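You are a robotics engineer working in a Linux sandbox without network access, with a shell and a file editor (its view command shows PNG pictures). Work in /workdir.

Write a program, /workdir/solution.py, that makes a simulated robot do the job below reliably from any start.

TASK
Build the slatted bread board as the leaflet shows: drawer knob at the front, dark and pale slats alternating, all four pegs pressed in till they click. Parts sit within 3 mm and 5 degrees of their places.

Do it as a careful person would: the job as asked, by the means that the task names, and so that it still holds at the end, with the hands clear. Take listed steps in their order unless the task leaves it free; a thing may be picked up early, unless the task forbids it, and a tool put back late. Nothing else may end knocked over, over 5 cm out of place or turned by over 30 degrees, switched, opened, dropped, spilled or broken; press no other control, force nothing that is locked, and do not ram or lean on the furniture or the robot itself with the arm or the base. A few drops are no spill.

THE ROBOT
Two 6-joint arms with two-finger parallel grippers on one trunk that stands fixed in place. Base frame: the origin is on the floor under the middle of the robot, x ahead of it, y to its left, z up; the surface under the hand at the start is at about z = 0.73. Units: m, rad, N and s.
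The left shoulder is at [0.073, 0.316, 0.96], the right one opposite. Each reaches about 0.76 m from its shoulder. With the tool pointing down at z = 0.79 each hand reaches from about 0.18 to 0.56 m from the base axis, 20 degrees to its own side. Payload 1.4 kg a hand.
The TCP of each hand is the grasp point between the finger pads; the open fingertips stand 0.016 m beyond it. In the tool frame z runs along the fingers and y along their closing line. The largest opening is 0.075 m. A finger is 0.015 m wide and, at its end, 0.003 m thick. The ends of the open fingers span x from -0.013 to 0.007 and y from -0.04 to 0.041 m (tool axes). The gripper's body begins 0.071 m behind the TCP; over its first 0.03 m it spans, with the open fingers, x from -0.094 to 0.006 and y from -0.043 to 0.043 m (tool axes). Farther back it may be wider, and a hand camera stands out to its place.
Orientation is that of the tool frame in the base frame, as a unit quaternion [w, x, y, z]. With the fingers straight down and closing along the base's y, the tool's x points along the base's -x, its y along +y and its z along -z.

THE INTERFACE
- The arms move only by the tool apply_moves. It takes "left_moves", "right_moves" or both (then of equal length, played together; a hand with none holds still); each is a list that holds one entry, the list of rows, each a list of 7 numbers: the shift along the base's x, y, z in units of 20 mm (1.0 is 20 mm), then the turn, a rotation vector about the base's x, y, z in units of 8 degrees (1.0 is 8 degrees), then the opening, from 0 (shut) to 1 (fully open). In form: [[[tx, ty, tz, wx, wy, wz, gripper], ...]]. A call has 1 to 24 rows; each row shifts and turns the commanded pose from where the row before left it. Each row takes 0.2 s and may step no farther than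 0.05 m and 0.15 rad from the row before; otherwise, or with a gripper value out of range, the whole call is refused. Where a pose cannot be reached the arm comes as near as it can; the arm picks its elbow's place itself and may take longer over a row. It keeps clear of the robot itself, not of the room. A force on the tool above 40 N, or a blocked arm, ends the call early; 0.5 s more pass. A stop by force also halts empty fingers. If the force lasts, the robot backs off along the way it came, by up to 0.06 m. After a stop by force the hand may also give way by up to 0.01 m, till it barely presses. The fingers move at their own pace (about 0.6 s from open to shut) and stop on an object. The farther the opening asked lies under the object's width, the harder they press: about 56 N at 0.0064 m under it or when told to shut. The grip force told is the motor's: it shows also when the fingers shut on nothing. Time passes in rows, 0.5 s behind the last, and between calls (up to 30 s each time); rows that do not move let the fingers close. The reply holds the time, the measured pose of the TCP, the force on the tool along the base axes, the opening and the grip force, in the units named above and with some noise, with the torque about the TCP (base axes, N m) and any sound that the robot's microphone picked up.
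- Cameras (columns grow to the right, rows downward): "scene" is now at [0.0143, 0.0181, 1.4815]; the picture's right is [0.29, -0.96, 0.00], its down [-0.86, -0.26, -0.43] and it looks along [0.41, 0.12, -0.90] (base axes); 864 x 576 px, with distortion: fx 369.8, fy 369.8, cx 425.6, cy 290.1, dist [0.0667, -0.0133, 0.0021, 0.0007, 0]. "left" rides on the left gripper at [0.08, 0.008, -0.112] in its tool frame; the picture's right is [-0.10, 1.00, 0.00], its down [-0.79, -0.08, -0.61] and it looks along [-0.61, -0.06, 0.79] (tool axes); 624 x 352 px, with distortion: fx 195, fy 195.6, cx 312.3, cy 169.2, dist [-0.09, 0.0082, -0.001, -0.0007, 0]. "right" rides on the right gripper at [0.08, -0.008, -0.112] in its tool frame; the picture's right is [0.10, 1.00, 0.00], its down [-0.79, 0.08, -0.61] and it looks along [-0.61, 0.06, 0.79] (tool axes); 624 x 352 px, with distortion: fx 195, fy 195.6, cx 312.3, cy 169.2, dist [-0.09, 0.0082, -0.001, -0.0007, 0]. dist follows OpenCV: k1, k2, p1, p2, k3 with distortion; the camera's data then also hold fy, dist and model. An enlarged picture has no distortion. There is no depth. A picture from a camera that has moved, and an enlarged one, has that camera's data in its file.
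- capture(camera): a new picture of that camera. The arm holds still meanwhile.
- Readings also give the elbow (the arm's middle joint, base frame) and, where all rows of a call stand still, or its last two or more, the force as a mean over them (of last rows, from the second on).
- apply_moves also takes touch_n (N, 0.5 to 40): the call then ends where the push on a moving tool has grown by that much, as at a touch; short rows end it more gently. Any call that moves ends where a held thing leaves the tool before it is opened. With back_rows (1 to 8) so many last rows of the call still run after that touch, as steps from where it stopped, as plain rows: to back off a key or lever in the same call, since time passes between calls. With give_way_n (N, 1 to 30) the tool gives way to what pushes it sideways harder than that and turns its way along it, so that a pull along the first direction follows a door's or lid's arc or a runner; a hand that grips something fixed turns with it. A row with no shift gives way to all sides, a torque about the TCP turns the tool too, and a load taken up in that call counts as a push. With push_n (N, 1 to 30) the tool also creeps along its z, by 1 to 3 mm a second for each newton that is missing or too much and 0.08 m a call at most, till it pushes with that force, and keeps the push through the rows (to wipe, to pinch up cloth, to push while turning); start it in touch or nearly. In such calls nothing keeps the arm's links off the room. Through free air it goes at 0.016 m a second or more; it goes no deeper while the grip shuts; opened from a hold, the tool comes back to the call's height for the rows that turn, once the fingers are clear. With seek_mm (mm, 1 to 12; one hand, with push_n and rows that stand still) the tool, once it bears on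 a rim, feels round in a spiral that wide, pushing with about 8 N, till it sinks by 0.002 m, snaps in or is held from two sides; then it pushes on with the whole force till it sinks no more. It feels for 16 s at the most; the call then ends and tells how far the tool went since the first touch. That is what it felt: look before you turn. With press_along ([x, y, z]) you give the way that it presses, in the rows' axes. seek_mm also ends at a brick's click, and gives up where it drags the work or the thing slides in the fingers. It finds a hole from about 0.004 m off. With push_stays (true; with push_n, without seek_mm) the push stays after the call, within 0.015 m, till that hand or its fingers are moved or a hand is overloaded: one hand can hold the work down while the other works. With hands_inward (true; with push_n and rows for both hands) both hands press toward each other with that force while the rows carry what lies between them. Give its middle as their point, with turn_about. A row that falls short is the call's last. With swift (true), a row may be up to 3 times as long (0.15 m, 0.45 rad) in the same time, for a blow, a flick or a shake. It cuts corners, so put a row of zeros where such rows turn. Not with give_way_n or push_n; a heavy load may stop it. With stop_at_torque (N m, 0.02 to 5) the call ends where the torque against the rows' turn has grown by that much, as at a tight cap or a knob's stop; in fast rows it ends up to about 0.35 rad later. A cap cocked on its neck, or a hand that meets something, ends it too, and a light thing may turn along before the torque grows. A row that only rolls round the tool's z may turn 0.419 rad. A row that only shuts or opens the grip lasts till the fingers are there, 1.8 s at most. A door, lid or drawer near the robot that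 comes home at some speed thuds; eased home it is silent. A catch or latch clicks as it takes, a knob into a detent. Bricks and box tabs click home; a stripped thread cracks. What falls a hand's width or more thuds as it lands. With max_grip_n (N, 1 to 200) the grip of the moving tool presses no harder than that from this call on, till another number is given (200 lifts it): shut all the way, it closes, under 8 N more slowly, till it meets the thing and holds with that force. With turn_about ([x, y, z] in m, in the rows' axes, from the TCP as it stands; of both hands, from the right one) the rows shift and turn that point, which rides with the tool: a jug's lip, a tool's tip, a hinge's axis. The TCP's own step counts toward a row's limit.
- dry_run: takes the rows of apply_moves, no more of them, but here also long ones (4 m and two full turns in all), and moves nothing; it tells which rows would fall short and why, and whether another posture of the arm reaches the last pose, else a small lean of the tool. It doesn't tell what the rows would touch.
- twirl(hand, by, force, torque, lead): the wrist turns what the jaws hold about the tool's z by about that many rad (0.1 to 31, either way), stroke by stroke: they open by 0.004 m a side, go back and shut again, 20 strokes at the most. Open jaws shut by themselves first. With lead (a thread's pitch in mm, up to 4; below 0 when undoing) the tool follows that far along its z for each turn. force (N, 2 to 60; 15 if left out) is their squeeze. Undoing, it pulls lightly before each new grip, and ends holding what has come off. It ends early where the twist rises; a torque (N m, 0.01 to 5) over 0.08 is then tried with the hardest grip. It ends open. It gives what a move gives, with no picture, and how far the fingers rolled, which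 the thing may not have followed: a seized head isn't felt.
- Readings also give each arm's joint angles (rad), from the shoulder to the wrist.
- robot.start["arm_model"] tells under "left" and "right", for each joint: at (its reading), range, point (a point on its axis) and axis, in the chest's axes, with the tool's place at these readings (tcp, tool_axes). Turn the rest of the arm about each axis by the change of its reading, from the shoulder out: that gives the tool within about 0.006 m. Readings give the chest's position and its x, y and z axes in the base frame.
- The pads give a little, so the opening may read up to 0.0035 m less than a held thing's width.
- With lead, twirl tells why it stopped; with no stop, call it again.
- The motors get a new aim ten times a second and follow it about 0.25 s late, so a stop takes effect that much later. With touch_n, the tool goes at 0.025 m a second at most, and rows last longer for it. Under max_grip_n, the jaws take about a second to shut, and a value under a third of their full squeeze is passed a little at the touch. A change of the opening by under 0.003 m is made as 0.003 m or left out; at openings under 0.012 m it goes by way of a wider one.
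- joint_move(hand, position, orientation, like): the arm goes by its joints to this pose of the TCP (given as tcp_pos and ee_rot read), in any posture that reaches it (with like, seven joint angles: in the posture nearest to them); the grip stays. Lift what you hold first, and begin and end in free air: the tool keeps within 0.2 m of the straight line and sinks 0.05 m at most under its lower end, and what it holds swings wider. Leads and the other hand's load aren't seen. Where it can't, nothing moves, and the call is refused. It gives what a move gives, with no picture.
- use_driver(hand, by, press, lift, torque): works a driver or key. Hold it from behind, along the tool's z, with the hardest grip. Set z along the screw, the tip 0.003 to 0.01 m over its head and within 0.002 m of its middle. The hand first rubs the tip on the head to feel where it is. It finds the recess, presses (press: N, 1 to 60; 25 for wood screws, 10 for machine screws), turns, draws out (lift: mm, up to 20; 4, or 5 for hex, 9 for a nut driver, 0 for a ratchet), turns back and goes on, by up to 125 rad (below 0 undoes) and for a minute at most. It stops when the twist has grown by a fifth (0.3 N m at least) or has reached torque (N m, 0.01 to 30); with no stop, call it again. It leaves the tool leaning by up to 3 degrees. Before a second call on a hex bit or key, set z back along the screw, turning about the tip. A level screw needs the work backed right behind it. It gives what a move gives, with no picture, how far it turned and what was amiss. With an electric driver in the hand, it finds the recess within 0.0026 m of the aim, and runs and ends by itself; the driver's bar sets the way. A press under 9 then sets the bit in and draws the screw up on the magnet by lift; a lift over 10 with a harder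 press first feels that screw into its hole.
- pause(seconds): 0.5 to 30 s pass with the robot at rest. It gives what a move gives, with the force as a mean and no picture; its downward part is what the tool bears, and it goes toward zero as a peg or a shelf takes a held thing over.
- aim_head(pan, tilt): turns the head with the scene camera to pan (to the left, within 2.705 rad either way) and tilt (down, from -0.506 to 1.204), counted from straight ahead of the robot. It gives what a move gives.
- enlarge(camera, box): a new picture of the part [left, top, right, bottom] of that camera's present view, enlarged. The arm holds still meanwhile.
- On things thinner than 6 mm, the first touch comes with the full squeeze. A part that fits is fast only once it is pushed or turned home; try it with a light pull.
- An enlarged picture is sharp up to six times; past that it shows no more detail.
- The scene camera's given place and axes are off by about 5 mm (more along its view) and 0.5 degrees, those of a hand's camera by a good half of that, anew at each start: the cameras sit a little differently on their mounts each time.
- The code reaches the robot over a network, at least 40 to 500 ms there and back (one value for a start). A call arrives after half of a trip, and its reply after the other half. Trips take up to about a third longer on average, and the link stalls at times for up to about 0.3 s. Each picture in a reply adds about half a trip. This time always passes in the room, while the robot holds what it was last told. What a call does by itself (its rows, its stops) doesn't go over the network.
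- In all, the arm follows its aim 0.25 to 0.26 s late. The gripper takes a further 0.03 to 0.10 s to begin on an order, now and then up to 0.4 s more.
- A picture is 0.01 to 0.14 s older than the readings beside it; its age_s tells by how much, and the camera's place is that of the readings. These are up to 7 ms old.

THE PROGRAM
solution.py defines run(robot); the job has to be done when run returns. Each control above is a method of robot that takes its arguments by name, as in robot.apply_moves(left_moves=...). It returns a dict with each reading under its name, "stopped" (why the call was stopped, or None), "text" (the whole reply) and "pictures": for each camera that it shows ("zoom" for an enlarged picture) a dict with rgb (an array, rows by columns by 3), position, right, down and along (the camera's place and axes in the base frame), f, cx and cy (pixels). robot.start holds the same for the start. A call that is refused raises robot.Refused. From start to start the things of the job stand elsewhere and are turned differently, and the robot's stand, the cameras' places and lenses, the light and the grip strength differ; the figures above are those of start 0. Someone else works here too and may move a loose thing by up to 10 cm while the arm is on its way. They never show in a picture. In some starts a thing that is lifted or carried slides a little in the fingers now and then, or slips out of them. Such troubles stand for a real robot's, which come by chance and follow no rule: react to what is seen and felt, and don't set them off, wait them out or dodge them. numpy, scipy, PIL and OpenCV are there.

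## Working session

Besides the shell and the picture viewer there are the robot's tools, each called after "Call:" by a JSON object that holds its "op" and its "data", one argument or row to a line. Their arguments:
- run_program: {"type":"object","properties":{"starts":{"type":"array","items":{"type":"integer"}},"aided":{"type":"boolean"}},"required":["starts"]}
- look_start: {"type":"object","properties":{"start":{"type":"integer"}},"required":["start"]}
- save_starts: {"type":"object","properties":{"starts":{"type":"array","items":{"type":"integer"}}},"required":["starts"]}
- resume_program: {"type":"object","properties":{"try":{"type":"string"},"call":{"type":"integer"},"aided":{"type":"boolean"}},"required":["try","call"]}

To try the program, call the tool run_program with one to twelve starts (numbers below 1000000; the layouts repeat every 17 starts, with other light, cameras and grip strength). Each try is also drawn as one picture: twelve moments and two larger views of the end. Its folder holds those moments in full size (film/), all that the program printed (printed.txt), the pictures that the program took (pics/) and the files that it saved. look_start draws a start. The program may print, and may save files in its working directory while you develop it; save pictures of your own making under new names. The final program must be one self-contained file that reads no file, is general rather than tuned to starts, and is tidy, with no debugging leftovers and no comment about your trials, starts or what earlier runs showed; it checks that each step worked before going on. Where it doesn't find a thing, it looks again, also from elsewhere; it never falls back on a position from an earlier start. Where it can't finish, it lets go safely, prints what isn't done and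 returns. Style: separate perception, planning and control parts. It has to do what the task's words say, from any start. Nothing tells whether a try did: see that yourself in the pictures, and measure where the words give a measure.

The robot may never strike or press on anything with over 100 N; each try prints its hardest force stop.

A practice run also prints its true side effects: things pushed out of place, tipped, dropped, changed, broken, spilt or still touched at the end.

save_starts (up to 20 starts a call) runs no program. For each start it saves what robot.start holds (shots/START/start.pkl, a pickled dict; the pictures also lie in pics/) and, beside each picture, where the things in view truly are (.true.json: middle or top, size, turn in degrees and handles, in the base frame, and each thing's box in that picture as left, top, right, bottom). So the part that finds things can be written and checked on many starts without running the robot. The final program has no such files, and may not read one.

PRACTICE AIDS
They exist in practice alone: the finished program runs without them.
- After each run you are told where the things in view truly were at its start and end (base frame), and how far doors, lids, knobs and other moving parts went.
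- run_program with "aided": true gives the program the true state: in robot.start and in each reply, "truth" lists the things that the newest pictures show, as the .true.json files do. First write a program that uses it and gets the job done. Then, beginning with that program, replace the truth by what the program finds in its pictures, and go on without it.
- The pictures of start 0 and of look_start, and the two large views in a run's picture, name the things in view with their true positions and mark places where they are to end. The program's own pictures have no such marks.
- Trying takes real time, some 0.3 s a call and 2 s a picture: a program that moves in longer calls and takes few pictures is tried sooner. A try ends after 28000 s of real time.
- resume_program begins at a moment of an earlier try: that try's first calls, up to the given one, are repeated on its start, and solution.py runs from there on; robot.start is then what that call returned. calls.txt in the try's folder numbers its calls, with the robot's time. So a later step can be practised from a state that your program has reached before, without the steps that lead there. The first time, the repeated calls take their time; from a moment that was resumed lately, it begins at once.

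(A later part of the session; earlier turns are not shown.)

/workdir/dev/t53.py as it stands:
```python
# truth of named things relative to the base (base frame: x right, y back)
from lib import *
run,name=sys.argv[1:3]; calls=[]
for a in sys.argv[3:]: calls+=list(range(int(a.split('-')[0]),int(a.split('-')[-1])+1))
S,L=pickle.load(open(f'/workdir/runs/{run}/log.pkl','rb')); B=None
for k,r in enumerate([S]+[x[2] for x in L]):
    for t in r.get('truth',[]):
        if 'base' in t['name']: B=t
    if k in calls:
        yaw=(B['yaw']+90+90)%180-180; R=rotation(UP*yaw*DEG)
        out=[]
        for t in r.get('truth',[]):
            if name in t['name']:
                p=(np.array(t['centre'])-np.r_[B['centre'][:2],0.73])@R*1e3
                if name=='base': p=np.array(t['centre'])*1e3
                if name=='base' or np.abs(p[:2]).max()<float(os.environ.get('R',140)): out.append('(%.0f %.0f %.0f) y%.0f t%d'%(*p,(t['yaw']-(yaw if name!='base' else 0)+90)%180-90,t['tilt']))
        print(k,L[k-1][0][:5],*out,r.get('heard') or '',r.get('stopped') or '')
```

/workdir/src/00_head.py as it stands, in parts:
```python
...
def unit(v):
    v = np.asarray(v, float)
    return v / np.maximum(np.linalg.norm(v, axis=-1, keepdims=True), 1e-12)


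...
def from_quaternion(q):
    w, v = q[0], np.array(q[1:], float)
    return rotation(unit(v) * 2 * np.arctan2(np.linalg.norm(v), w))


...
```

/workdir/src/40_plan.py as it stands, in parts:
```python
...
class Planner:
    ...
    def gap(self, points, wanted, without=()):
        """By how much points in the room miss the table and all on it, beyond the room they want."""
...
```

```bash
cd /workdir/dev && cat > t110.py <<'EOF'
# pecks per peg
import re,glob,sys,collections
import numpy as np
rows=[]
for run in sys.argv[1:]:
  for f in sorted(glob.glob(f'/workdir/runs/{run}_*/notes.txt')):
    cur=None
    for line in open(f):
        w=line.split()
        if len(w)<3: continue
        if w[2]=='MOVE':
            cur=None
            if 'peg' in line:
                cur=dict(run=f.split('/')[3],call=int(w[0]),name=' '.join(w[3:5]),hand=w[6],pitch=float(w[-1]),ev=[],rest=w[9]); rows.append(cur)
        elif cur is not None:
            if w[2]=='peck':
                m=re.findall(r'\[([^\]]*)\]',line); cur['ev'].append(('p',np.array(m[1].split(),float),np.array(m[2].split(),float)))
            elif w[2]=='dip':
                m=re.findall(r'\[([^\]]*)\]',line)
                if cur['ev'] and cur['ev'][-1][0]!='d': cur['ev'].append(('d',np.array(m[0].split(),float)))
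            elif w[2]=='aimed': cur['ev'].append(('a',))
            elif w[2]=='SETBACK': cur['ev'].append(('S',' '.join(w[3:]))); cur=None
            elif w[2]=='press': cur=None
cnt=collections.Counter()
for r in rows:
    nd=sum(e[0]=='d' for e in r['ev']); na=sum(e[0]=='a' for e in r['ev']); S=[e[1] for e in r['ev'] if e[0]=='S']
    cnt[(r['name'].split()[0],r['pitch'],nd)]+=1
    if nd>2 or na>1 or S:
        print(r['run'],r['call'],r['name'],r['hand'],r['pitch'],'dips',nd,'aims',na,S,' '.join('%s'%(e[1].round(1) if e[0]=='p' else e[0]) for e in r['ev'] if e[0]!='S'))
for k in sorted(cnt): print(k,cnt[k])
EOF
python3 t110.py 015 016 017 018 | cut -c1-330
```

```text
015_start69 598 front left left 50.0 dips 1 aims 1 ["a part isn't in its place"] a [-5.9  0.7] [-0.9  0.7] d
015_start69 640 front left left 15.0 dips 3 aims 1 ['stopped in row 2 (left hand): the force on the tool passed its limit at 43 N (the readings are from after the stop); the commanded pose is now the measured one'] a [0.9 0.3] d [1.1 0.3] [1.1 0.3] d [1.2 0.4] [1.3 0.4] d
015_start69 725 front left left 50.0 dips 1 aims 2 [] a a [-7.6  0.9] [-0.3  1.3] d
015_start71 417 back left left 15.0 dips 1 aims 2 [] a a [ 0.9 -1.3] [ 1.1 -1.2] d
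015_start79 411 back right right 25.0 dips 1 aims 2 [] a a [-8.9  6. ] [-1.   0.1] d
015_start81 494 back right right 35.0 dips 1 aims 2 [] a a [-8.3  6.7] [0.4 1.6] d
015_start84 445 back left left 50.0 dips 4 aims 1 [] a [ 0.8 -2.4] [ 1.5 -0.2] d [ 1.8 -0.5] [ 1.8 -0.4] d [ 1.9 -0.5] d [ 1.7 -0.5] [ 0.6 -0.4] d
015_start84 581 front left left 50.0 dips 4 aims 1 [] a [-1.4  0.7] [1.8 0.8] d [1.5 1.3] [2.9 0.9] d [ 2.  -1.2] d [ 1.1 -1.2] [ 1.4 -1.3] d
016_start102 456 front right left 15.0 dips 3 aims 1 [] a [-1.  -0.2] [ 0.2 -0.3] d [ 0.2 -0.2] d [ 0.3 -0.3] [-0.1 -0.3] d
016_start102 521 front left left 50.0 dips 4 aims 1 [] a [-2.4  0.8] [1.3 0.7] d [1.7 1.3] [1.8 1. ] d [ 0.9 -0.2] [1.8 0.2] d [3.5 0.2] [ 1.  -0.9] d
016_start103 418 back right left 25.0 dips 1 aims 2 [] a a [-4.  -2.7] [-2.8  0.5] d
016_start103 554 front left left 50.0 dips 1 aims 2 [] a a [-7.3  0.7] [-1.6  0.7] d
016_start105 507 back right left 30.0 dips 1 aims 2 [] a a [-4.3  0.2] [ 0.3 -0.6] d
016_start110 443 front right left 15.0 dips 1 aims 2 [] a a [-1.8 -0.9] [-1.3 -0.6] d
016_start114 512 front left left 50.0 dips 1 aims 2 [] a a [-2.9 -0.8] [-0.9 -0.8] d
017_start130 379 back right right 25.0 dips 1 aims 2 [] a a [-2.8  2.4] [-0.5  0.4] d
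017_start131 530 front left left 50.0 dips 7 aims 2 [] a [-7.6 -0.4] [-1.2 -0.5] d [-0.1 -0.2] d [ 0.3 -0.2] [0.4 0.3] d [1.5 0.6] [-0.2  0.5] d [-0.6  0.7] [-0.3  0.7] d [0.  1.2] d a [-0.2  0.5] d
018_start137 492 front left left 95.0 dips 0 aims 0 ['the peg slipped out of the fingers'] 
018_start141 427 back right left 30.0 dips 1 aims 2 [] a a [-3.6 -0.5] [-0.4 -0.4] d
018_start151 539 front left left 50.0 dips 0 aims 0 ['the peg slipped out of the fingers'] 
018_start152 434 back right left 50.0 dips 1 aims 2 [] a a [-10.   -1.3] [-4.4  0.2] d
018_start152 561 front right right 50.0 dips 3 aims 2 ["the keeper isn't where it was"] a [-8.8  0.8] [-1.8  0.8] d [-1.4  1.5] [-1.1  1.9] d [-0.2  4.1] a [0.8 3.2] [0.2 3.9] d
('back', 15.0, 1) 33
('back', 20.0, 1) 9
('back', 25.0, 1) 18
('back', 30.0, 1) 13
('back', 35.0, 1) 8
('back', 35.0, 2) 1
('back', 50.0, 1) 10
('back', 50.0, 2) 1
('back', 50.0, 4) 1
('back', 65.0, 0) 3
('back', 75.0, 0) 2
('back', 85.0, 0) 2
('back', 90.0, 0) 1
('back', 95.0, 0) 1
('front', 15.0, 1) 20
('front', 15.0, 2) 1
('front', 15.0, 3) 2
('front', 20.0, 1) 15
('front', 20.0, 2) 1
('front', 25.0, 1) 4
('front', 30.0, 1) 3
('front', 50.0, 0) 1
('front', 50.0, 1) 41
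('front', 50.0, 2) 3
('front', 50.0, 3) 1
('front', 50.0, 4) 2
('front', 50.0, 7) 1
('front', 55.0, 0) 2
('front', 65.0, 0) 3
('front', 75.0, 0) 3
('front', 85.0, 0) 19
('front', 90.0, 0) 1
('front', 95.0, 0) 12
('front', 105.0, 0) 7
```

```bash
cd /workdir/dev && cat > t111.py <<'EOF'
# dips: sideways drift and lag, by outcome
import re,glob,sys,collections
import numpy as np
np.set_printoptions(precision=1,suppress=True,linewidth=200)
D=[]
for run in sys.argv[1:]:
  for f in sorted(glob.glob(f'/workdir/runs/{run}_*/notes.txt')):
    cur=None; mv=''
    lines=open(f).read().splitlines()
    for i,line in enumerate(lines):
        w=line.split()
        if len(w)<3: continue
        if w[2]=='MOVE': mv=' '.join(w[3:5]+[w[6],w[-1]])
        if w[2]=='peck': hole=np.array(re.findall(r'\[([^\]]*)\]',line)[1].split(),float)
        if w[2]=='dip':
            m=re.findall(r'\[([^\]]*)\]',line)
            if cur is None: cur=dict(run=f.split('/')[3],call=int(w[0]),mv=mv,p=[],lag=[],F=[],hole=hole); D.append(cur)
            cur['p'].append(np.array(m[0].split(),float)); cur['F'].append(np.array(m[1].split(),float)); cur['lag'].append(float(line.split(']')[1].split('[')[0]))
        elif cur is not None:
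            cur['ok']=w[2]=='felt' and not any(l.split()[2]=='peck' for l in lines[i:i+8] if len(l.split())>2)
            cur=None
ok=[d for d in D if d.get('ok')]; bad=[d for d in D if not d.get('ok')]
print(len(ok),len(bad))
S=np.array([[np.linalg.norm((p-d['p'][0])[:2]) for p in d['p']] for d in ok]); 
print('ok drift pct',np.percentile(S,[50,90,97,100],axis=0))
print('ok lag pct',np.percentile([d['lag'] for d in ok],[50,90,97,100],axis=0))
for d in bad: print(d['run'],d['call'],d['mv'],'hole',d['hole'],'drift',np.array([np.linalg.norm((p-d['p'][0])[:2]) for p in d['p']]),'lag',np.array(d['lag']),'z',np.array(d['p'])[:,2],'Fz',np.array(d['F'])[:,2])
fr=[d for d in ok if d['mv'].startswith('front')]
print('front ok hole y', np.percentile([d['hole'][1] for d in fr],[0,5,25,50,75,95,100]))
print(collections.Counter(' '.join(d['mv'].split()) for d in ok))
EOF
python3 t111.py 015 016 017 018 | cut -c1-250
```

```text
187 29
ok drift pct [[0.  0.5 0.6 0.7]
 [0.  0.9 1.2 1.3]
 [0.  1.3 1.5 1.5]
 [0.  1.6 1.7 1.9]]
ok lag pct [[ 0.  -0.1 -0.5 -1. ]
 [ 0.   0.6  0.3  0. ]
 [ 0.   1.   0.6  0.5]
 [ 0.   1.5  1.4  1.2]]
015_start68 511 front right left 15.00 hole [-1.4 -0.5] drift [0.  0.3] lag [0.  1.7] z [48.7 48.2] Fz [3.6 9.6]
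015_start69 662 front left left 15.00 hole [0.9 0.3] drift [0.  2.5 3.7 3.8] lag [0.  0.1 0.9 2.3] z [51.8 49.7 48.3 47.5] Fz [25.7 25.8 28.3 35.6]
015_start69 675 front left left 15.00 hole [1.1 0.3] drift [0.  2.6 3.4 3.6] lag [0.  0.2 0.7 2.4] z [51.4 49.5 47.7 47.2] Fz [25.3 26.9 31.2 36.3]
015_start69 688 front left left 15.00 hole [1.3 0.4] drift [0.  0.7] lag [0.  0.9] z [50.1 48.8] Fz [25.3 33.5]
015_start72 541 front left left 20.00 hole [ 1.2 -0.3] drift [0.  0.1 0.8 2.6] lag [0.  0.  1.3 2.5] z [49.6 47.4 46.5 45.5] Fz [-0.4  0.4 13.2 19. ]
015_start73 559 front left left 50.00 hole [-2.1  0.7] drift [0.  0.2 1.8] lag [0.  0.1 1.9] z [48.4 46.3 45.9] Fz [0.9 4.2 6.6]
015_start84 474 back left left 50.00 hole [ 1.5 -0.2] drift [0.  1.1] lag [0.  2.1] z [49.5 49.4] Fz [3.2 6. ]
015_start84 486 back left left 50.00 hole [ 1.8 -0.4] drift [0.  0.8 1.1] lag [ 0.  -0.2  1.6] z [51.9 49.6 49.2] Fz [0.8 2.2 5. ]
015_start84 492 back left left 50.00 hole [ 1.9 -0.5] drift [0.  0.6 0.4] lag [0.  0.9 2.5] z [51.1 49.9 49.2] Fz [1.3 0.5 4.6]
015_start84 610 front left left 50.00 hole [1.8 0.8] drift [0.  1.3] lag [0.  1.9] z [51.1 50.7] Fz [6.3 9.9]
015_start84 622 front left left 50.00 hole [2.9 0.9] drift [0. 0.] lag [0.  1.8] z [51.  50.6] Fz [0.7 6. ]
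015_start84 627 front left left 50.00 hole [ 2.  -1.2] drift [0.  1.1] lag [0. 2.] z [50.8 50.6] Fz [3.5 7.8]
016_start102 481 front right left 15.00 hole [ 0.2 -0.3] drift [0.  0.1 0.4] lag [0.  0.1 1.8] z [49.8 47.7 47.2] Fz [ 1.   5.3 13.5]
016_start102 487 front right left 15.00 hole [ 0.2 -0.2] drift [0.  0.3] lag [0.  1.7] z [48.1 47.6] Fz [0.4 9.2]
016_start102 549 front left left 50.00 hole [1.3 0.7] drift [0.  1.2] lag [0. 2.] z [50.  49.7] Fz [2.7 9.2]
016_start102 563 front left left 50.00 hole [1.8 1. ] drift [0.  0.2 1.1] lag [0.  0.1 1.8] z [51.5 49.4 48.9] Fz [ 0.3  5.  10.6]
016_start102 572 front left left 50.00 hole [1.8 0.2] drift [0. 1. 3.] lag [0.  1.2 2.9] z [50.7 49.7 49.1] Fz [ 0.7  9.2 12.3]
016_start115 433 back right right 35.00 hole [-2.6 -0.1] drift [0.  0.2] lag [0.  1.8] z [50.3 49.8] Fz [3.3 6.7]
016_start118 570 front right right 50.00 hole [-1.4  1. ] drift [0.  1.2 3.3] lag [0.  1.5 3.8] z [49.3 48.6 48.7] Fz [3.  4.2 5.4]
016_start118 633 front left left 50.00 hole [-1.4  1.7] drift [0.  1.8] lag [0.  1.9] z [50.8 50.5] Fz [5.5 8.6]
017_start131 558 front left left 50.00 hole [-1.2 -0.5] drift [0.  0.3 0.5 0.4] lag [ 0.  -0.6 -0.3 -0.2] z [48.8 46.  44.1 42. ] Fz [1.2 2.9 2.8 2.9]
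017_start131 566 front left left 50.00 hole [-0.1 -0.2] drift [0.  0.3 0.5 0.5] lag [ 0.  -0.8 -1.1 -0.6] z [46.6 43.6 41.1 39.4] Fz [1.5 2.1 3.6 4.8]
017_start131 580 front left left 50.00 hole [0.4 0.3] drift [0.  0.4 0.6 0.7] lag [ 0.   0.5 -0.6 -0.6] z [46.8 45.1 41.9 39.7] Fz [2.3 4.  6.7 6.8]
017_start131 591 front left left 50.00 hole [-0.2  0.5] drift [0.  0.4 0.3 0.3] lag [ 0.  -0.2  0.6 -0.2] z [46.5 44.1 42.7 39.8] Fz [3.4 2.1 3.1 2. ]
017_start131 605 front left left 50.00 hole [-0.3  0.7] drift [0.  0.7 0.2 0.9] lag [ 0.  -0.2 -1.1 -0.7] z [46.6 44.2 41.2 39.3] Fz [3.7 3.5 3.8 3.8]
018_start152 529 back left left 50.00 hole [3.  1.4] drift [0.  0.1] lag [0.  1.9] z [49.2 48.9] Fz [4.  4.3]
018_start152 592 front right right 50.00 hole [-1.8  0.8] drift [0. 2.] lag [0.  2.1] z [49.4 49.2] Fz [2.4 3.6]
018_start152 606 front right right 50.00 hole [-1.1  1.9] drift [0.  1.2 5.2] lag [0.  1.4 3.3] z [50.  49.2 48.9] Fz [0.5 3.3 5. ]
018_start152 641 front right right 50.00 hole [0.2 3.9] drift [0.  0.3 1.4 2.8] lag [0.  0.8 1.1 3.4] z [51.6 50.2 48.3 48.4] Fz [1.6 1.7 4.6 1.7]
front ok hole y [-1.9 -1.1 -0.7 -0.1  0.5  1.2  1.9]
Counter({'front left left 50.00': 33, 'back left left 15.00': 30, 'front right left 15.00': 17, 'front right left 50.00': 13, 'back right left 30.00': 13, 'back right left 25.00': 12, 'front right left 20.00': 10, 'back left left 50.00': 9, 'back rig
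```

```bash
cd /workdir/dev && python3 t111.py 015 016 017 018 | tail -1; awk '$1>=545 && $1<=640' ../runs/017_start131/notes.txt | grep -v "second\|refit" | cut -c1-150; python3 t53.py 017_start131 peg 556-640 | awk 'NR%4==0' | cut -c1-140
```

```text
Counter({'front left left 50.00': 33, 'back left left 15.00': 30, 'front right left 15.00': 17, 'front right left 50.00': 13, 'back right left 30.00': 13, 'back right left 25.00': 12, 'front right left 20.00': 10, 'back left left 50.00': 9, 'back right left 35.00': 6, 'front left left 20.00': 6, 'front left left 15.00': 5, 'back left left 20.00': 5, 'back right left 20.00': 4, 'front right left 25.00': 4, 'back right left 15.00': 3, 'back right right 25.00': 3, 'back left left 25.00': 3, 'back right right 35.00': 3, 'front left left 30.00': 3, 'back right left 50.00': 3, 'front right right 50.00': 2})
545 765 seen keeper 0.98 0.98 [ 0.2 -0.1 -0.  -0.   0.  -0. ]
545 765 held 0.82 [54 36] [ 0.4 -0.   0.1  0.  -1.8 -0. ]
547 768 aimed [ 0.4 -0.3  0.2]
548 772 felt [ 0.5 -0.8 20.4]
549 772 gate 23.20 [ 1.  -1.  20.7]
551 772 seen keeper 0.88 0.88 [ 3.7 -0.  -0.  -0.   0.  -1.8]
551 772 peck [0.3 0. ] hole [-7.6 -0.4] gap [-1.   6.8] play [0. 0.]
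556 777 seen keeper 0.83 0.83 [-3.1  0.3 -0.   0.   0.   1.6]
556 777 peck [0.3 0. ] hole [-1.2 -0.5] gap [-1.9  8.2] play [ 0.5 -0. ]
558 780 dip [-80.5 -96.7  48.8] 0.00 [0.4 0.3 1.2]
559 782 dip [-80.2 -96.8  46. ] -0.62 [-2.8  0.2  2.9]
560 782 dip [-80.3 -97.2  44.1] -0.32 [-0.4  1.7  2.8]
561 784 dip [-80.3 -97.1  42. ] -0.21 [-0.9  1.6  2.9]
561 784 felt [ 1.  -7.7 12. ]
562 784 gate 16.00 [ 1.5 -8.4 11.5]
565 785 seen keeper 0.92 0.92 [ 0.1 -0.2 -0.   0.   0.   0.3]
565 785 peck [0.3 0. ] hole [-0.1 -0.2] gap [-1.9  7.5] play [0.5 0. ]
566 788 dip [-80.6 -96.9  46.6] 0.00 [-0.2  0.1  1.5]
567 789 dip [-80.9 -96.8  43.6] -0.77 [-0.2  0.4  2.1]
568 790 dip [-81.1 -96.9  41.1] -1.08 [-0.4  1.5  3.6]
569 790 dip [-80.1 -97.1  39.4] -0.61 [-0.7  1.3  4.8]
569 790 felt [ 1.  -7.9  9.4]
570 790 gate 16.00 [ 1.1 -9.6  8.1]
573 792 seen keeper 0.94 0.93 [ 0.5 -0.  -0.   0.   0.   0.2]
573 792 peck [1.7 0. ] hole [ 0.3 -0.2] gap [-1.6  7.2] play [0.5 0. ]
578 796 seen keeper 0.93 0.93 [-0.3  0.1 -0.  -0.   0.  -0.1]
578 796 peck [1.7 0. ] hole [0.4 0.3] gap [-2.3  7.2] play [0.5 0.1]
580 800 dip [-79.  -96.6  46.8] 0.00 [-0.2  0.8  2.3]
581 800 dip [-78.9 -97.   45.1] 0.51 [-0.4  1.9  4. ]
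582 802 dip [-79.2 -97.2  41.9] -0.57 [-1.4  3.5  6.7]
583 802 dip [-79.3 -97.2  39.7] -0.57 [-1.9  2.9  6.8]
583 802 felt [ 0.9 -8.7  9.7]
584 802 gate 16.00 [  1.3 -10.    8.2]
587 804 seen keeper 0.73 0.70 [-0.3  0.   0.   0.   0.   0.1]
587 804 peck [-1.1  0. ] hole [1.5 0.6] gap [-2.5  8. ] play [ 0.5 -0.1]
590 806 seen keeper 0.83 0.83 [ 2.  -0.6 -0.  -0.   0.  -0.4]
590 806 peck [-1.1  0. ] hole [-0.2  0.5] gap [-1.8  7. ] play [-0.5  0. ]
591 809 dip [-81.  -96.2  46.5] 0.00 [-2.3 -0.6  3.4]
592 810 dip [-81.  -96.6  44.1] -0.18 [1.1 0.9 2.1]
593 811 dip [-81.  -96.5  42.7] 0.63 [-0.5  1.   3.1]
594 812 dip [-80.9 -96.5  39.8] -0.16 [-1.3  0.3  2. ]
594 812 felt [ 1.6 -7.   9.8]
595 812 gate 16.00 [ 1.3 -9.8  8.4]
599 814 seen keeper 0.84 0.84 [ 1.  -0.3 -0.  -0.   0.  -0.1]
599 814 peck [0.3 1.3] hole [-0.6  0.7] gap [-1.9  6.9] play [-0.5  0. ]
604 818 seen keeper 0.79 0.75 [-0.5 -0.  -0.  -0.   0.   0. ]
604 818 peck [0.3 1.3] hole [-0.3  0.7] gap [-1.8  7.1] play [ 0.4 -0.2]
605 821 dip [-80.5 -96.5  46.6] 0.00 [-1.2  0.5  3.7]
606 822 dip [-79.8 -96.5  44.2] -0.25 [-0.6  1.4  3.5]
607 823 dip [-80.3 -96.6  41.2] -1.05 [-0.8  1.   3.8]
608 824 dip [-79.8 -97.1  39.3] -0.74 [-1.5  2.   3.8]
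608 824 felt [ 1.  -8.2  9.3]
609 824 gate 16.00 [ 1.6 -9.9  7.9]
613 826 seen keeper 0.66 0.66 [-0.3 -0.7  0.   0.   0.   0.6]
613 826 peck [ 0.3 -1.3] hole [0.  1.2] gap [-1.7  5.5] play [ 0.4 -0.2]
614 828 dip [-80.8 -96.   46.6] 0.00 [-0.7  1.8  3.8]
615 829 dip [-80.8 -95.9  44.5] 0.06 [-0.6  0.   3.3]
616 830 dip [-80.2 -96.3  41.5] -0.65 [-0.1  0.4  2.7]
617 831 dip [-79.7 -96.9  39.5] -0.50 [-1.4  1.5  3.2]
617 831 felt [ 1.2 -8.2  9.5]
618 831 gate 16.00 [  1.2 -10.2   8.1]
621 833 seen keeper 0.64 0.64 [-4.8  0.1  0.   0.  -0.   1.3]
624 837 seen base 0.69 0.69 [-1.3 -0.2 -0.  -0.  -0.  -0.1]
625 837 seen keeper 0.88 0.89 [ 4.6  0.2 -0.  -0.   0.  -1.7]
625 837 held 0.44 [26 45] [-0.7 -0.2  0.  -0.2  1.1 -0.1]
625 837 slid? 0.86 [23 43] [-0.5 -0.2 -0.7  0.4  8.5 -0.1]
629 841 seen keeper 0.91 0.91 [ 0.1 -0.9  0.   0.   0.   0.1]
629 841 held 0.83 [61 48] [ 1.   0.1  0.2 -0.1  0.3 -0. ]
632 845 aimed [0.2 0.  0.1]
633 849 felt [-0.4 -0.7 20.5]
634 849 gate 23.50 [-0.3 -1.2 19.4]
638 851 seen keeper 0.83 0.82 [-0.3  0.6 -0.  -0.   0.   0.2]
638 851 peck [0.3 0. ] hole [-0.2  0.5] gap [-0.5  0.8] play [0. 0.]
639 853 dip [-87.  -97.2  48.5] 0.00 [-0.2 -0.1  0.9]
640 854 dip [-87.  -97.1  46.1] -0.21 [-1.2 -0.3  1.7]
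559 apply (89 97 62) y89 t0 (-85 -97 75) y-2 t9  
563 apply (89 97 62) y89 t0 (-85 -97 79) y-3 t9  
567 apply (89 97 62) y89 t0 (-85 -97 73) y-3 t9  
571 apply (89 97 62) y89 t0 (-85 -98 78) y-3 t9  
575 apply (89 97 62) y89 t0 (-85 -97 79) y-3 t9  
579 apply (89 97 62) y89 t0 (-85 -97 80) y-3 t9  
583 apply (89 97 62) y89 t0 (-84 -97 69) y-2 t9  
587 enlar (89 97 62) y89 t0 (-84 -96 79) y-3 t9  
591 apply (89 97 62) y89 t0 (-85 -97 76) y-3 t9  
595 enlar (89 97 62) y89 t0 (-85 -97 69) y-3 t9  
599 enlar (89 97 62) y89 t0 (-86 -96 79) y-3 t9  
603 enlar (89 97 62) y89 t0 (-86 -96 79) y-2 t9  
607 apply (89 97 62) y89 t0 (-85 -97 71) y-2 t9  
611 apply (89 97 62) y89 t0 (-85 -96 78) y-3 t9  
615 apply (89 97 62) y89 t0 (-85 -97 74) y-3 t9  
619 apply (89 97 62) y89 t0 (-86 -96 79) y-2 t9  
623 apply (89 97 62) y89 t0 (-91 -95 101) y-1 t5  
627 apply (89 97 62) y89 t0 (-95 -96 91) y-3 t13  
631 apply (89 97 62) y89 t0 (-96 -96 88) y-3 t14  
635 apply (89 97 62) y89 t0 (-89 -95 84) y-2 t1  
639 apply (89 97 62) y89 t0 (-89 -96 79) y-3 t1  
```

```bash
cd /workdir && cat src/40_plan.py
```

```text
# ---------------------------------------------------------------------------
# Planning: grasps, resting places and routes
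# ---------------------------------------------------------------------------

# site: a frame on the part at the fingertips' level, with y along what is gripped;
# shifts: where along it to grip, toward the hand's camera (best first, then the range);
# spares: by how much the fingers open beyond the width, if there is room
Grip = namedtuple("Grip", "width site shifts spares rolls")
SLAT_GRIP = Grip(12, pose((0, 0, 2 * MM)), (25, -20, 50), (14, 7), (0, 8, 15, 22))
GRIPS = {
    "rail": Grip(24, pose((0, 0, 7 * MM)), (35, -15, 70), (20, 9), (0, 8)),
    "back": Grip(16, pose((0, 0, 12.5 * MM)), (5, -25, 45), (18, 9), (0, 8, 15, 22)),
    "drawer": Grip(8.8, flat_pose(0, -111.25 * MM, 7 * MM, np.pi / 2), (30, -55, 55), (16, 8), (0, 8)),
    "dark": SLAT_GRIP,
    "pale": SLAT_GRIP,
    "keeper": Grip(24, pose((0, 0, 3 * MM)), (35, -15, 70), (14, 7), (0, 8, 14, 20)),
    "peg": Grip(16, pose((0, 0, 56 * MM)), None, (12, 7), (0,)),
}
ONTO = pose(R=np.array([[0.0, 1, 0], [1, 0, 0], [0, 0, -1]]))
TIP = 16 * MM
FINGERTIP = np.array([5, 0, 15.5]) * MM
HOVER = 45 * MM
LETTING_GO = 6 * MM

# Tool poses in a part's frame, what each costs in sight and hold, and the width that it grips
Grasps = namedtuple("Grasps", "poses costs widths")
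# rest is where the part is to be put down for a new grasp, or None
Move = namedtuple("Move", "cost hand part grasp width roll rest")
# A flat strip that is taken with a roll stays cocked between the pads
REGRASP_COST, COCKING_COST, WEDGING_COST = 5.0, 10.0, 12.0


def bar_grasps(grip):
    best, first, last = grip.shifts
    for pitch, shift, spin in itertools.product(range(-30, 36, 5), range(first, last + 1, 10), (0, np.pi)):
        tips = pose((0, shift * MM, 6 * MM * abs(np.sin(pitch * DEG))))
        yield (grip.site @ turn(z=spin) @ tips @ ONTO @ turn(y=-pitch * DEG) @ pose((0, 0, -TIP)),
               abs(pitch) / 15 + (max(abs(pitch) - 15, 0) / 12) ** 2 + ((shift - best) / 25) ** 2,
               grip.width * MM)


def head_grasps(grip):
    """With the pitch at zero the peg points along the fingers; above zero the camera sees its tip."""
    for pitch, spin in itertools.product(range(-10, 61, 5), range(0, 360, 20)):
        depth = (2.7 if 25 <= pitch < 65 else 4.5) * MM
        yield (grip.site @ turn(z=spin * DEG) @ ONTO @ turn(y=-pitch * DEG) @ pose((0, 0, depth - TIP)),
               abs(pitch - 15) / 20 + max(pitch - 25, 0) / 10 + max(pitch - 50, 0) / 4, grip.width * MM)


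def lying_grasps():
    """Ways to lift a lying peg out of a tight spot: by its head, by its shaft or between its ends."""
    holds, spots = [], ((56, 16, 0), (60, 16, 0.7), (16, 8, 1), (7, 8, 1.3))
    for (z, width, cost), pitch, lean, spin in itertools.product(
            spots, range(55, 130, 10), (0, 10, -10, 20, -20), (0, np.pi)):
        holds.append((pose((0, 0, z * MM)) @ turn(z=lean * DEG) @ ONTO @ turn(y=pitch * DEG) @ turn(z=spin),
                      cost + abs(pitch - 85) / 25 + abs(lean) / 8, width * MM))
    for lean, flip in itertools.product(range(-30, 31, 6), (1, -1)):
        holds.append((pose((0, 0, PEG_LENGTH / 2 * MM)) @ turn(z=lean * DEG) @ ONTO @ turn(y=np.pi / 2)
                      @ turn(z=flip * np.pi / 2), 2.5 + abs(lean) / 12, PEG_LENGTH * MM))
    for T, cost, width in holds:
        lying = lying_peg(0, 0, 0, 0) @ T
        T = T @ pose((-np.clip(-12 * lying[2, 0], -3, 3) * MM, 0, 0))
        corners = [(x * MM, y * (width / 2 + 6 * MM), 0) for x in (-5.3, 6.5) for y in (-1, 1)]
        height = carry(lying_peg(0, 0, 0, 0) @ T, corners)[:, 2].min()
        depth = min((height - 0.7 * MM) / -lying[2, 2], 5 * MM)
        if depth > 0.8 * MM:
            yield T @ pose((0, 0, depth - TIP)), cost + max(3 - depth / MM, 0), width


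def tabulated(grasps):
    return Grasps(*map(np.array, zip(*grasps)))


GRASPS = {kind: tabulated((head_grasps if kind == "peg" else bar_grasps)(grip)) for kind, grip in GRIPS.items()}
LYING_GRASPS = tabulated(lying_grasps())
TOWING_GRASPS = tabulated(bar_grasps(GRIPS["rail"]._replace(shifts=(-25, -45, 85))))
SKINS = {kind: SHAPES[kind].skin(7 * MM) for kind in GRIPS}
FINGER_SKIN = np.vstack([(lambda p: p[p[:, 2] > -15 * MM])(FINGERS[1].skin(3 * MM)),
                         (lambda p: p[p[:, 2] <= -15 * MM])(FINGERS[1].skin(9 * MM))])
BODY_SKIN = np.vstack([PALM.skin(16 * MM), CAMERA_ARM.skin(12 * MM)])


def gripper_points(opening, wedging=False):
    """Points on the gripper, and the room that each wants around it.

    Wedging fingers need room for their tips alone: farther up they may nudge a loose thing aside.
    """
    finger = FINGER_SKIN + (0, opening / 2, 0)
    points = np.vstack([finger, finger * (1, -1, 1), BODY_SKIN])
    up = TIP - points[:, 2]
    wanted = np.clip(0.9 * MM + 0.06 * up, 0, 7 * MM)
    return points, np.where(wedging & (up < 35 * MM), 0.5 * MM - 0.25 * up, wanted)


def off_the_trunk(points):
    """How far points are from the robot's own column and shoulders."""
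    x, y, z = points.T
    return np.minimum(np.hypot(x, y) - 0.17, np.max([x - 0.135, np.abs(y) - 0.44, z - 0.97], 0)).min()


def off_the_mats(rests):
    """Parts show less well against the bare table."""
    return 1.5 * (rests[:, 2, 3] < TABLE_Z + 6 * MM)


class Planner:
    """Chooses how to take parts and where to put them, clear of all that is on the table."""

    def __init__(self, hands, table):
        self.hands, self.table = hands, table

    def margin(self, points):
        """How far points in the room are within the fence and off the robot's trunk."""
        (right, left, ahead), low, high = self.table.fence, points.min(0), points.max(0)
        return min(low[1] - right, left - high[1], ahead - high[0], off_the_trunk(points))

    def into_bounds(self, points, margin):
        """The level shift that gives points such a margin."""
        (right, left, ahead), low, high = self.table.fence, points.min(0), points.max(0)
        return (1.2 * max(margin - off_the_trunk(points), 0) - max(margin + high[0] - ahead, 0),
                max(margin + right - low[1], 0) - max(margin + high[1] - left, 0))

    def gap(self, points, wanted, without=()):
        """By how much points in the room miss the table and all on it, beyond the room they want."""
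        wanted = np.broadcast_to(wanted, len(points))
        gap = (points[:, 2] - TABLE_Z - wanted).min()
        near = points[:, 2] - wanted < TABLE_Z + 0.11
        points, wanted = points[near], wanted[near]
        for body in self.table.obstacles() if len(points) else ():
            if body in without:
                continue
            local, (a, b) = carry(inverse(body.T), points), body.shape.bounds
            if body.kind in ROUND:
                local = np.c_[np.hypot(local[:, 0], local[:, 1]), 0 * local[:, 1], local[:, 2]]
            some = np.maximum(a - local, local - b).max(1) - wanted < gap
            if some.any():
                blocks, local = body.shape.blocks, local[some, None]
                outside = np.maximum(blocks[:, 0] - local, local - blocks[:, 1]).max(2).min(1)
                gap = min(gap, (outside - wanted[some]).min())
        return gap

    def clear(self, T, opening, without=(), wedging=False):
        points, wanted = gripper_points(opening, wedging)
        points = carry(T, points)
        return self.margin(points) > 7 * MM and self.gap(points, wanted, without) > 0

    @staticmethod
    def strain(hand, T):
        """The cost of working at tool poses: higher where a step went wrong, infinite out of reach."""
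        room = hand.model.room(T)
        above = hand.model.room(pose(UP * 0.6 * HOVER) @ T)
        cost = (np.maximum(0.22 - room, 0) / 0.1) ** 2 + (np.maximum(0.11 - room, 0) / 0.035) ** 2
        for bad in hand.mishaps:
            cost = cost + 2.0 * ((np.linalg.norm(T[..., :2, 3] - bad[:2, 3], axis=-1) < 15 * MM)
                                 & (np.linalg.norm(T[..., :3, :3] - bad[:3, :3], axis=(-1, -2)) < 0.2))
        return np.where((room > 0.025) & (above > 0), cost, np.inf)

    def strains(self, hand, places, grasps):
        """The strain for each of a part's places with each grasp."""
        return np.vstack([self.strain(hand, places[k:k + 50, None] @ grasps.poses)
                          for k in range(0, len(places), 50)])

    @staticmethod
    def rolled(part, grasp, roll):
        """The tool's pose for a grasp, leant about the part's length; the part then follows."""
        site = GRIPS[part.kind].site @ pose((0, 0, 4 * MM))
        return part.T @ site @ turn(y=roll * DEG) @ inverse(site) @ grasp

    def picks(self, hand, part, grasps):
        """For each grasp of a part where it lies: the cost, and the roll that it needs."""
        rolls = np.array([sign * r for r in GRIPS[part.kind].rolls for sign in (1, -1)][1:])
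        cost = np.array([self.strain(hand, self.rolled(part, grasps.poses, r)) + abs(r) / 3.5 for r in rolls])
        if part.kind == "peg" and grasps is not LYING_GRASPS:
            cost[:, np.abs((part.T @ grasps.poses)[:, 2, 1]) > 0.12] = np.inf
        return cost.min(0) + grasps.costs, rolls[cost.argmin(0)]

    def opening_for(self, part, T, width):
        """The widest opening with which the fingers fit round a part, or None."""
        openings = (width + spare * MM for spare in GRIPS[part.kind].spares)
        return next((opening for opening in openings if self.clear(T, opening)), None)

    def tightness(self, part, grasp, roll, width):
        """What it costs to get the fingers round a part where it lies."""
        T = self.rolled(part, grasp, roll)
        if self.opening_for(part, T, width) is not None:
            return 0.0
        return WEDGING_COST if self.clear(T, width + LETTING_GO, wedging=True) else np.inf

    def can_leave(self, part, goal, grasp, width):
        """Whether the fingers fit, and can open, with a part at a goal."""
        before = part.local
        part.put(goal)
        fits = self.clear(goal @ grasp, width + LETTING_GO)
        part.local = before
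        return fits

    def direct(self, part, goals, grasps=None):
        """The cheapest way of taking a part to one of the goals in one grasp."""
        grasps, best = grasps or GRASPS[part.kind], None
        for hand in self.hands:
            (pick, rolls), tried = self.picks(hand, part, grasps), set()
            if part.kind == "keeper":
                pick = pick + COCKING_COST * (np.abs(rolls) > 10)
            total = pick + self.strains(hand, goals, grasps)
            for _ in range(800):
                g, n = np.unravel_index(total.argmin(), total.shape)
                grasp, width = grasps.poses[n], grasps.widths[n]
                if total[g, n] >= (best.cost if best else np.inf):
                    break
                if n not in tried:
                    tried.add(n)
                    total[:, n] += self.tightness(part, grasp, rolls[n], width)
                elif not self.can_leave(part, goals[g], grasp, width):
                    total[g, n] = np.inf
                else:
                    best = Move(total[g, n], hand, part, grasp, width, rolls[n], None)
        return best

    def rests(self, part):
        """Poses in which a part can be put down on something level and free."""
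        low, high = self.table.area
        xs, ys = np.arange(low[0], high[0], 20 * MM), np.arange(low[1], high[1], 20 * MM)
        a, b = part.shape.bounds
        overhang = 0 if part.kind == "peg" else 5
        if part.kind == "peg":
            lying, a, b = lying_peg(0, 0, 0, 0), (-8 * MM, -31 * MM), (8 * MM, 31 * MM)
        else:
            lying = pose((-(a[0] + b[0]) / 2, -(a[1] + b[1]) / 2, 0))
            a, b = -(b - a) / 2, (b - a) / 2
        levels, blocked = self.table.floor_plan(part)
        outline = np.array([(x, y) for x in np.linspace(a[0] - 8 * MM, b[0] + 8 * MM, 5)
                            for y in np.linspace(a[1] - 8 * MM, b[1] + 8 * MM, 25)])
        middles, poses = np.array(list(itertools.product(xs, ys))), []
        for yaw in np.arange(0, 360, 15) * DEG:
            cells = self.table.cells(middles[:, None] + outline @ rotation(UP * yaw)[:2, :2].T)
            under, middle = levels[cells], levels[self.table.cells(middles)]
            level = np.abs(under - middle[:, None]) < MM
            bearing = level.reshape(len(middles), 5, 25)[:, :, overhang:25 - overhang].all((1, 2))
            good = bearing & (level | (under < middle[:, None])).all(1) & ~blocked[cells].any(1)
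            poses += [flat_pose(*xy, z, yaw) @ lying for xy, z in zip(middles[good], middle[good])]
        return np.array(poses).reshape(-1, 4, 4)

    def finishing(self, hand, part, goals, grasps):
        """For each grasp: the cost of leaving a part at the best of the goals."""
        costs = self.strains(hand, goals, grasps)
        return np.array([next((costs[g, n] for g in np.argsort(costs[:, n])[:24] if np.isfinite(costs[g, n])
                               and self.can_leave(part, goals[g], grasp, width)), np.inf)
                         for n, (grasp, width) in enumerate(zip(grasps.poses, grasps.widths))]) + grasps.costs

    def by_way_of(self, part, goals):
        """The first of two moves that take a part to a goal with a new grasp in between."""
        first = second = GRASPS[part.kind]
        rests = self.rests(part)
        if not len(rests) or (part.kind == "peg" and part.T[2, 2] > 0.5):
            return None
        if part.kind == "peg":
            _, closing, pointing = (rests[0] @ second.poses)[:, 2, :3].T
            level = (np.abs(closing) < 0.12) & (pointing < -0.79)
            first, second = LYING_GRASPS, Grasps(*(column[level] for column in second))
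        rests = rests[np.random.default_rng(0).permutation(len(rests))[:1500]]
        way = np.linalg.norm(rests[:, :2, 3] - goals[0, :2, 3], axis=1) / 0.3 + off_the_mats(rests)
        picks = [self.picks(hand, part, first) for hand in self.hands]
        there = np.array([self.strains(hand, rests, first) + pick for hand, (pick, _) in zip(self.hands, picks)])
        on = np.array([self.strains(hand, rests, second) + self.finishing(hand, part, goals, second)
                       for hand in self.hands])
        tried = set()
        for _ in range(1500):
            total = there.min((0, 2)) + on.min((0, 2)) + way
            k = total.argmin()
            if not np.isfinite(total[k]):
                break
            i, n = np.unravel_index(there[:, k].argmin(), there[:, k].shape)
            j, m = np.unravel_index(on[:, k].argmin(), on[:, k].shape)
            grasp, width, roll = first.poses[n], first.widths[n], picks[i][1][n]
            if (i, n) not in tried:
                tried.add((i, n))
                there[i, :, n] += self.tightness(part, grasp, roll, width)
            elif not self.can_leave(part, rests[k], grasp, width):
                there[:, k, n] = np.inf
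            elif not self.can_leave(part, rests[k], second.poses[m], second.widths[m] + 6 * MM):
                on[:, k, m] = np.inf
            else:
                return Move(total[k] + REGRASP_COST, self.hands[i], part, grasp, width, roll, rests[k])
        return None

    def move_for(self, parts, goals):
        """The next move that brings one of the parts toward one of the goals, or None."""
        moves = [m for m in (self.direct(part, goals) for part in parts) if m]
        for part in parts:
            if min([m.cost for m in moves if m.rest is None] + [np.inf]) > REGRASP_COST + 3 and all(
                    m.rest is None for m in moves):
                moves += [m for m in [self.by_way_of(part, goals)] if m]
        return min(moves, key=lambda move: move.cost, default=None)

    def goal_for(self, hand, goals, drop=4 * MM):
        """The number of the nearest goal that suits the way in which the load is held, or None.

        The fingers have to fit with the load no higher over the goal than it may drop.
        """
        part, opening = hand.load, hand.load_width + LETTING_GO
        tools = goals @ inverse(part.local)
        way = np.linalg.norm(goals[:, :3, 3] - part.T[:3, 3], axis=1) / 0.3
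        twist = np.linalg.norm(goals[:, :3, :3] - part.T[:3, :3], axis=(1, 2)) / 10
        costs = np.where(tools[:, 2, 2] < -0.4, self.strain(hand, tools), np.inf)
        costs += way + twist + off_the_mats(goals)
        return next((k for k in np.argsort(costs)[:800] if np.isfinite(costs[k])
                     and self.clear(shifted(tools[k], UP * drop), opening, [part])), None)

    def rest_for(self, hand):
        """A free place for the load as it is held; a peg that can't be laid down goes into an empty holder."""
        choices = [self.rests(hand.load)]
        if hand.load.kind == "peg":
            pegs = [peg.T[:3, 3] for peg in self.table.loose("peg")]
            empty = [holder for holder in self.table.of_kind("holder")
                     if all(np.linalg.norm(peg - holder.T[:3, 3]) > 5 * MM for peg in pegs)]
            choices.append(np.array([holder.T @ turn(z=spin * DEG)
                                     for holder in empty for spin in range(0, 360, 20)]))
        for drop, rests in itertools.product((4 * MM, 12 * MM), filter(len, choices)):
            k = self.goal_for(hand, rests, drop)
            if k is not None:
                return rests[k]
        raise Setback("there is no place for the %s" % hand.load.kind)

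    def press_for(self, peg):
        """The hand and the tool's pose for shut fingertips on a peg's head.

        The soft wrist gives way least if its joints stand straight over the fingertips.
        """
        head, options = carry(peg.T, (0, 0, PEG_LENGTH * MM)), []
        for hand, lean, yaw in itertools.product(self.hands, range(0, 31, 3), range(0, 360, 20)):
            kinematics = hand.model.kinematics
            sideways = unit(np.cross(head - kinematics.foot, UP))
            in_line = pose(R=aligning(unit(FINGERTIP - kinematics.wrist), UP))
            T = (pose(head) @ turn(*sideways * lean * DEG) @ turn(z=yaw * DEG)
                 @ ONTO @ in_line @ pose(-FINGERTIP))
            lever = np.abs(kinematics.jacobian(T, FINGERTIP)[2, 3:]).sum()
            options.append((self.strain(hand, T) + lever / (8 * MM) + 1.5 * hand.parked, hand, T))
        for cost, hand, T in sorted(options, key=lambda option: option[0]):
            if np.isfinite(cost) and self.clear(T, 0.0, [peg]):
                return hand, T
        raise Setback("no hand can press the peg")

    def route(self, hand, goal):
        """Legs of tool poses from where the hand is to a goal: up, across as low as is safe, down."""
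        start, (points, _) = hand.frame.T, gripper_points(hand.opening)
        if hand.load:
            points = np.vstack([points[::3], carry(hand.load.local, SKINS[hand.load.kind])])
        swing = yaw_of(goal @ inverse(start))
        ends = [carry(T, points) for T in (start, goal)]
        margin, options = min(14 * MM, *map(self.margin, ends)), []
        least_room = min(0.01, *hand.model.room(np.array([start, goal])) - 0.005)
        for height in min(end[:, 2].min() for end in ends) + np.arange(0, 0.16, 0.015):
            for winding in sorted(swing + np.array([0, 2, -2]) * np.pi, key=abs)[:2]:
                across = [self.eased(hand, T, points, height, margin)
                          for T in self.sweep(hand, start, goal, winding)]
                room = hand.model.room(np.array(across)).min() - least_room
                if room < -0.04:
                    continue
                gap = min(min(self.gap(passing, 14 * MM, [hand.load]), self.margin(passing) - margin + 3 * MM)
                          for passing in (carry(T, points) for T in across))
                legs = [[start, across[0]], across, [across[-1], goal]]
                if gap > 0 and room > 0:
                    return legs
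                if gap > -10 * MM:
                    options.append((min(gap, 0) + 0.25 * min(room, 0), legs))
        if not options:
            raise Setback("no clear way for the %s hand" % hand.side)
        return max(options, key=lambda option: option[0])[1]

    @staticmethod
    def sweep(hand, start, goal, winding):
        """Poses with the wrist on a straight line and the tool turning about the vertical."""
        wrist = hand.model.kinematics.wrist
        a, b = carry(start, wrist), carry(goal, wrist)
        rest = rotvec(inverse(turn(z=winding) @ start) @ goal)
        count = int(np.linalg.norm(b - a) / 0.02 + (abs(winding) + np.linalg.norm(rest)) / 0.12) + 2
        return [pose(a + t * (b - a), turn(z=t * winding) @ start @ turn(*t * rest)) @ pose(-wrist)
                for t in np.linspace(0, 1, count)]

    def eased(self, hand, T, points, height, margin):
        """A pose raised over a height and kept in bounds; a folded arm is let out, another leant outward."""
        kinematics, options = hand.model.kinematics, []
        outward = unit((T[:3, 3] - kinematics.foot) * (1, 1, 0))
        folded = kinematics.joints(T)[2] > 2.2
        for step in range(16):
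            eased = (shifted(T, outward * step * 4 * MM) if folded else
                     pose(T[:3, 3], turn(*np.cross(outward, UP) * step * 2 * DEG) @ T))
            eased[2, 3] += max(height - carry(eased, points)[:, 2].min(), 0)
            eased[:2, 3] += self.into_bounds(carry(eased, points), margin)
            options.append((hand.model.room(eased), eased))
            if options[-1][0] > 0.04:
                break
        return max(options, key=lambda option: option[0])[1]
```

```bash
cd /workdir/dev && cat > t112.py <<'EOF'
# gaps in pecks, split into the swing direction and the closing direction; true tilt
from lib import *
import re,glob
G=[]
for run in sys.argv[1:]:
  for f in sorted(glob.glob(f'/workdir/runs/{run}_*/notes.txt')):
    d=os.path.dirname(f)
    if not os.path.exists(d+'/log.pkl'): print('no log',d); continue
    S,L=pickle.load(open(d+'/log.pkl','rb'))
    for line in open(f):
        w=line.split()
        if len(w)<3: continue
        if w[2]=='MOVE': mv=' '.join(w[3:5]+[w[6],w[-1]]); side=w[6] if 'peg' in line else None; first=True
        if w[2]=='peck':
            k=int(w[0]); gap=np.array(re.findall(r'\[([^\]]*)\]',line)[2].split(),float)
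            r=next(x[2] for x in L[:k][::-1] if side+'_ee_rot' in x[2])
            R=from_quaternion(r[side+'_ee_rot']); c=unit(R[:2,1]); a=np.array([c[1],-c[0]])
            tcp=np.array(r[side+'_tcp_pos'])
            ts=[t for t in r.get('truth',[]) if 'peg' in t['name'] and 'holder' not in t['name'] and np.linalg.norm(np.array(t['centre'])[:2]-tcp[:2])<0.04]
            G.append((d[-12:],k,mv,gap@a,gap@c,ts[0]['tilt'] if ts else -1))
    del S,L
A=np.array([g[3:] for g in G]); print(len(A))
print('along',np.percentile(np.abs(A[:,0]),[50,75,90,95,99,100])); print('across',np.percentile(np.abs(A[:,1]),[50,75,90,95,99,100]))
for t in range(-1,14):
    m=A[:,2]==t
    if m.any(): print('tilt',t,m.sum(),'along',np.percentile(np.abs(A[m,0]),[10,50,90,100]).round(1),'across',np.percentile(np.abs(A[m,1]),[10,50,90,100]).round(1))
for g in G:
    if np.hypot(*g[3:5])>2.8: print(*g[:3],'%.1f %.1f t%d'%g[3:])
EOF
ls ../runs | sed 's/_.*//' | sort | uniq -c | tail -8; df -h /workdir | tail -1; time python3 t112.py 016 017 018
```

```text
     12 011
     12 012
     12 013
      1 014
     12 015
     12 016
     12 017
     12 018
/dev/vda        252G   35G   47G  43% /
no log /workdir/runs/016_start112
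294
along [1.43 2.15 3.36 4.59 7.51 8.41]
across [0.36 0.63 0.95 1.07 1.37 1.78]
tilt -1 145 along [0.3 1.  2.6 5.5] across [0.1 0.4 1.  1.8]
tilt 0 45 along [0.7 2.  2.8 4.1] across [0.  0.3 0.9 1.4]
tilt 1 79 along [0.3 1.4 3.1 4.9] across [0.1 0.3 0.7 1.4]
tilt 2 10 along [0.3 1.5 2.6 3.3] across [0.1 0.4 1.3 1.4]
tilt 3 5 along [2.1 2.2 3.9 4.3] across [0.2 0.4 0.8 1. ]
tilt 9 10 along [6.8 7.3 8.3 8.4] across [0.3 0.5 1.  1. ]
016_start103 487 back left left 15.00 -2.8 -0.4 t0
016_start103 492 back left left 15.00 -3.2 -0.5 t1
016_start105 574 back left left 15.00 -2.9 0.1 t1
016_start105 579 back left left 15.00 -3.4 0.4 t1
016_start110 390 back right left 30.00 -3.2 -0.3 t0
016_start110 395 back right left 30.00 -2.7 0.8 t0
016_start111 536 front left left 50.00 -3.9 0.8 t-1
016_start111 541 front left left 50.00 -5.1 0.6 t-1
016_start115 430 back right right 35.00 3.4 0.5 t3
016_start115 438 back right right 35.00 3.3 1.0 t2
016_start115 443 back right right 35.00 2.5 1.3 t2
016_start116 463 back right left 25.00 -3.1 -0.4 t1
016_start116 468 back right left 25.00 -3.4 -0.0 t1
016_start116 497 back left left 15.00 -3.1 -0.3 t1
016_start116 502 back left left 15.00 -4.1 -1.1 t0
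016_start118 464 back right left 50.00 4.3 0.3 t3
016_start118 630 front left left 50.00 2.7 1.0 t-1
017_start120 470 back left left 15.00 -3.0 -0.3 t0
017_start120 555 front left left 50.00 -3.8 -0.3 t-1
017_start123 497 back left left 15.00 -4.0 0.1 t1
017_start123 500 back left left 15.00 -4.9 -0.2 t1
017_start127 486 back left left 15.00 -2.8 0.6 t0
017_start127 491 back left left 15.00 -3.8 0.8 t0
017_start129 590 front left left 50.00 -3.0 1.2 t-1
017_start129 593 front left left 50.00 -3.9 1.5 t-1
017_start130 525 front left left 50.00 -5.0 -0.6 t-1
017_start130 528 front left left 50.00 -5.5 -0.8 t-1
017_start131 551 front left left 50.00 -6.9 0.2 t9
017_start131 556 front left left 50.00 -8.4 -0.3 t9
017_start131 565 front left left 50.00 -7.7 -0.5 t9
017_start131 573 front left left 50.00 -7.4 -0.3 t9
017_start131 578 front left left 50.00 -7.5 -1.0 t9
017_start131 587 front left left 50.00 -8.3 -1.0 t9
017_start131 590 front left left 50.00 -7.2 -0.5 t9
017_start131 599 front left left 50.00 -7.1 -0.6 t9
017_start131 604 front left left 50.00 -7.3 -0.4 t9
017_start131 613 front left left 50.00 -5.7 -0.7 t9
017_start134 507 back right left 30.00 -3.2 0.2 t1
017_start134 512 back right left 30.00 -4.0 0.2 t1
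017_start134 647 front left left 50.00 -3.9 -0.2 t-1
017_start134 652 front left left 50.00 -4.7 -0.1 t-1
018_start137 535 front left left 50.00 -2.9 -0.4 t-1
018_start143 423 back right left 20.00 -3.1 -0.2 t1
018_start145 531 front left left 50.00 -3.5 -0.4 t-1
018_start145 536 front left left 50.00 -4.5 -0.2 t-1
018_start151 418 back right left 30.00 -3.1 -0.1 t1
018_start152 473 back right left 50.00 -3.6 -0.4 t1
real	0m8.454s
user	0m2.513s
sys	0m5.568s
```

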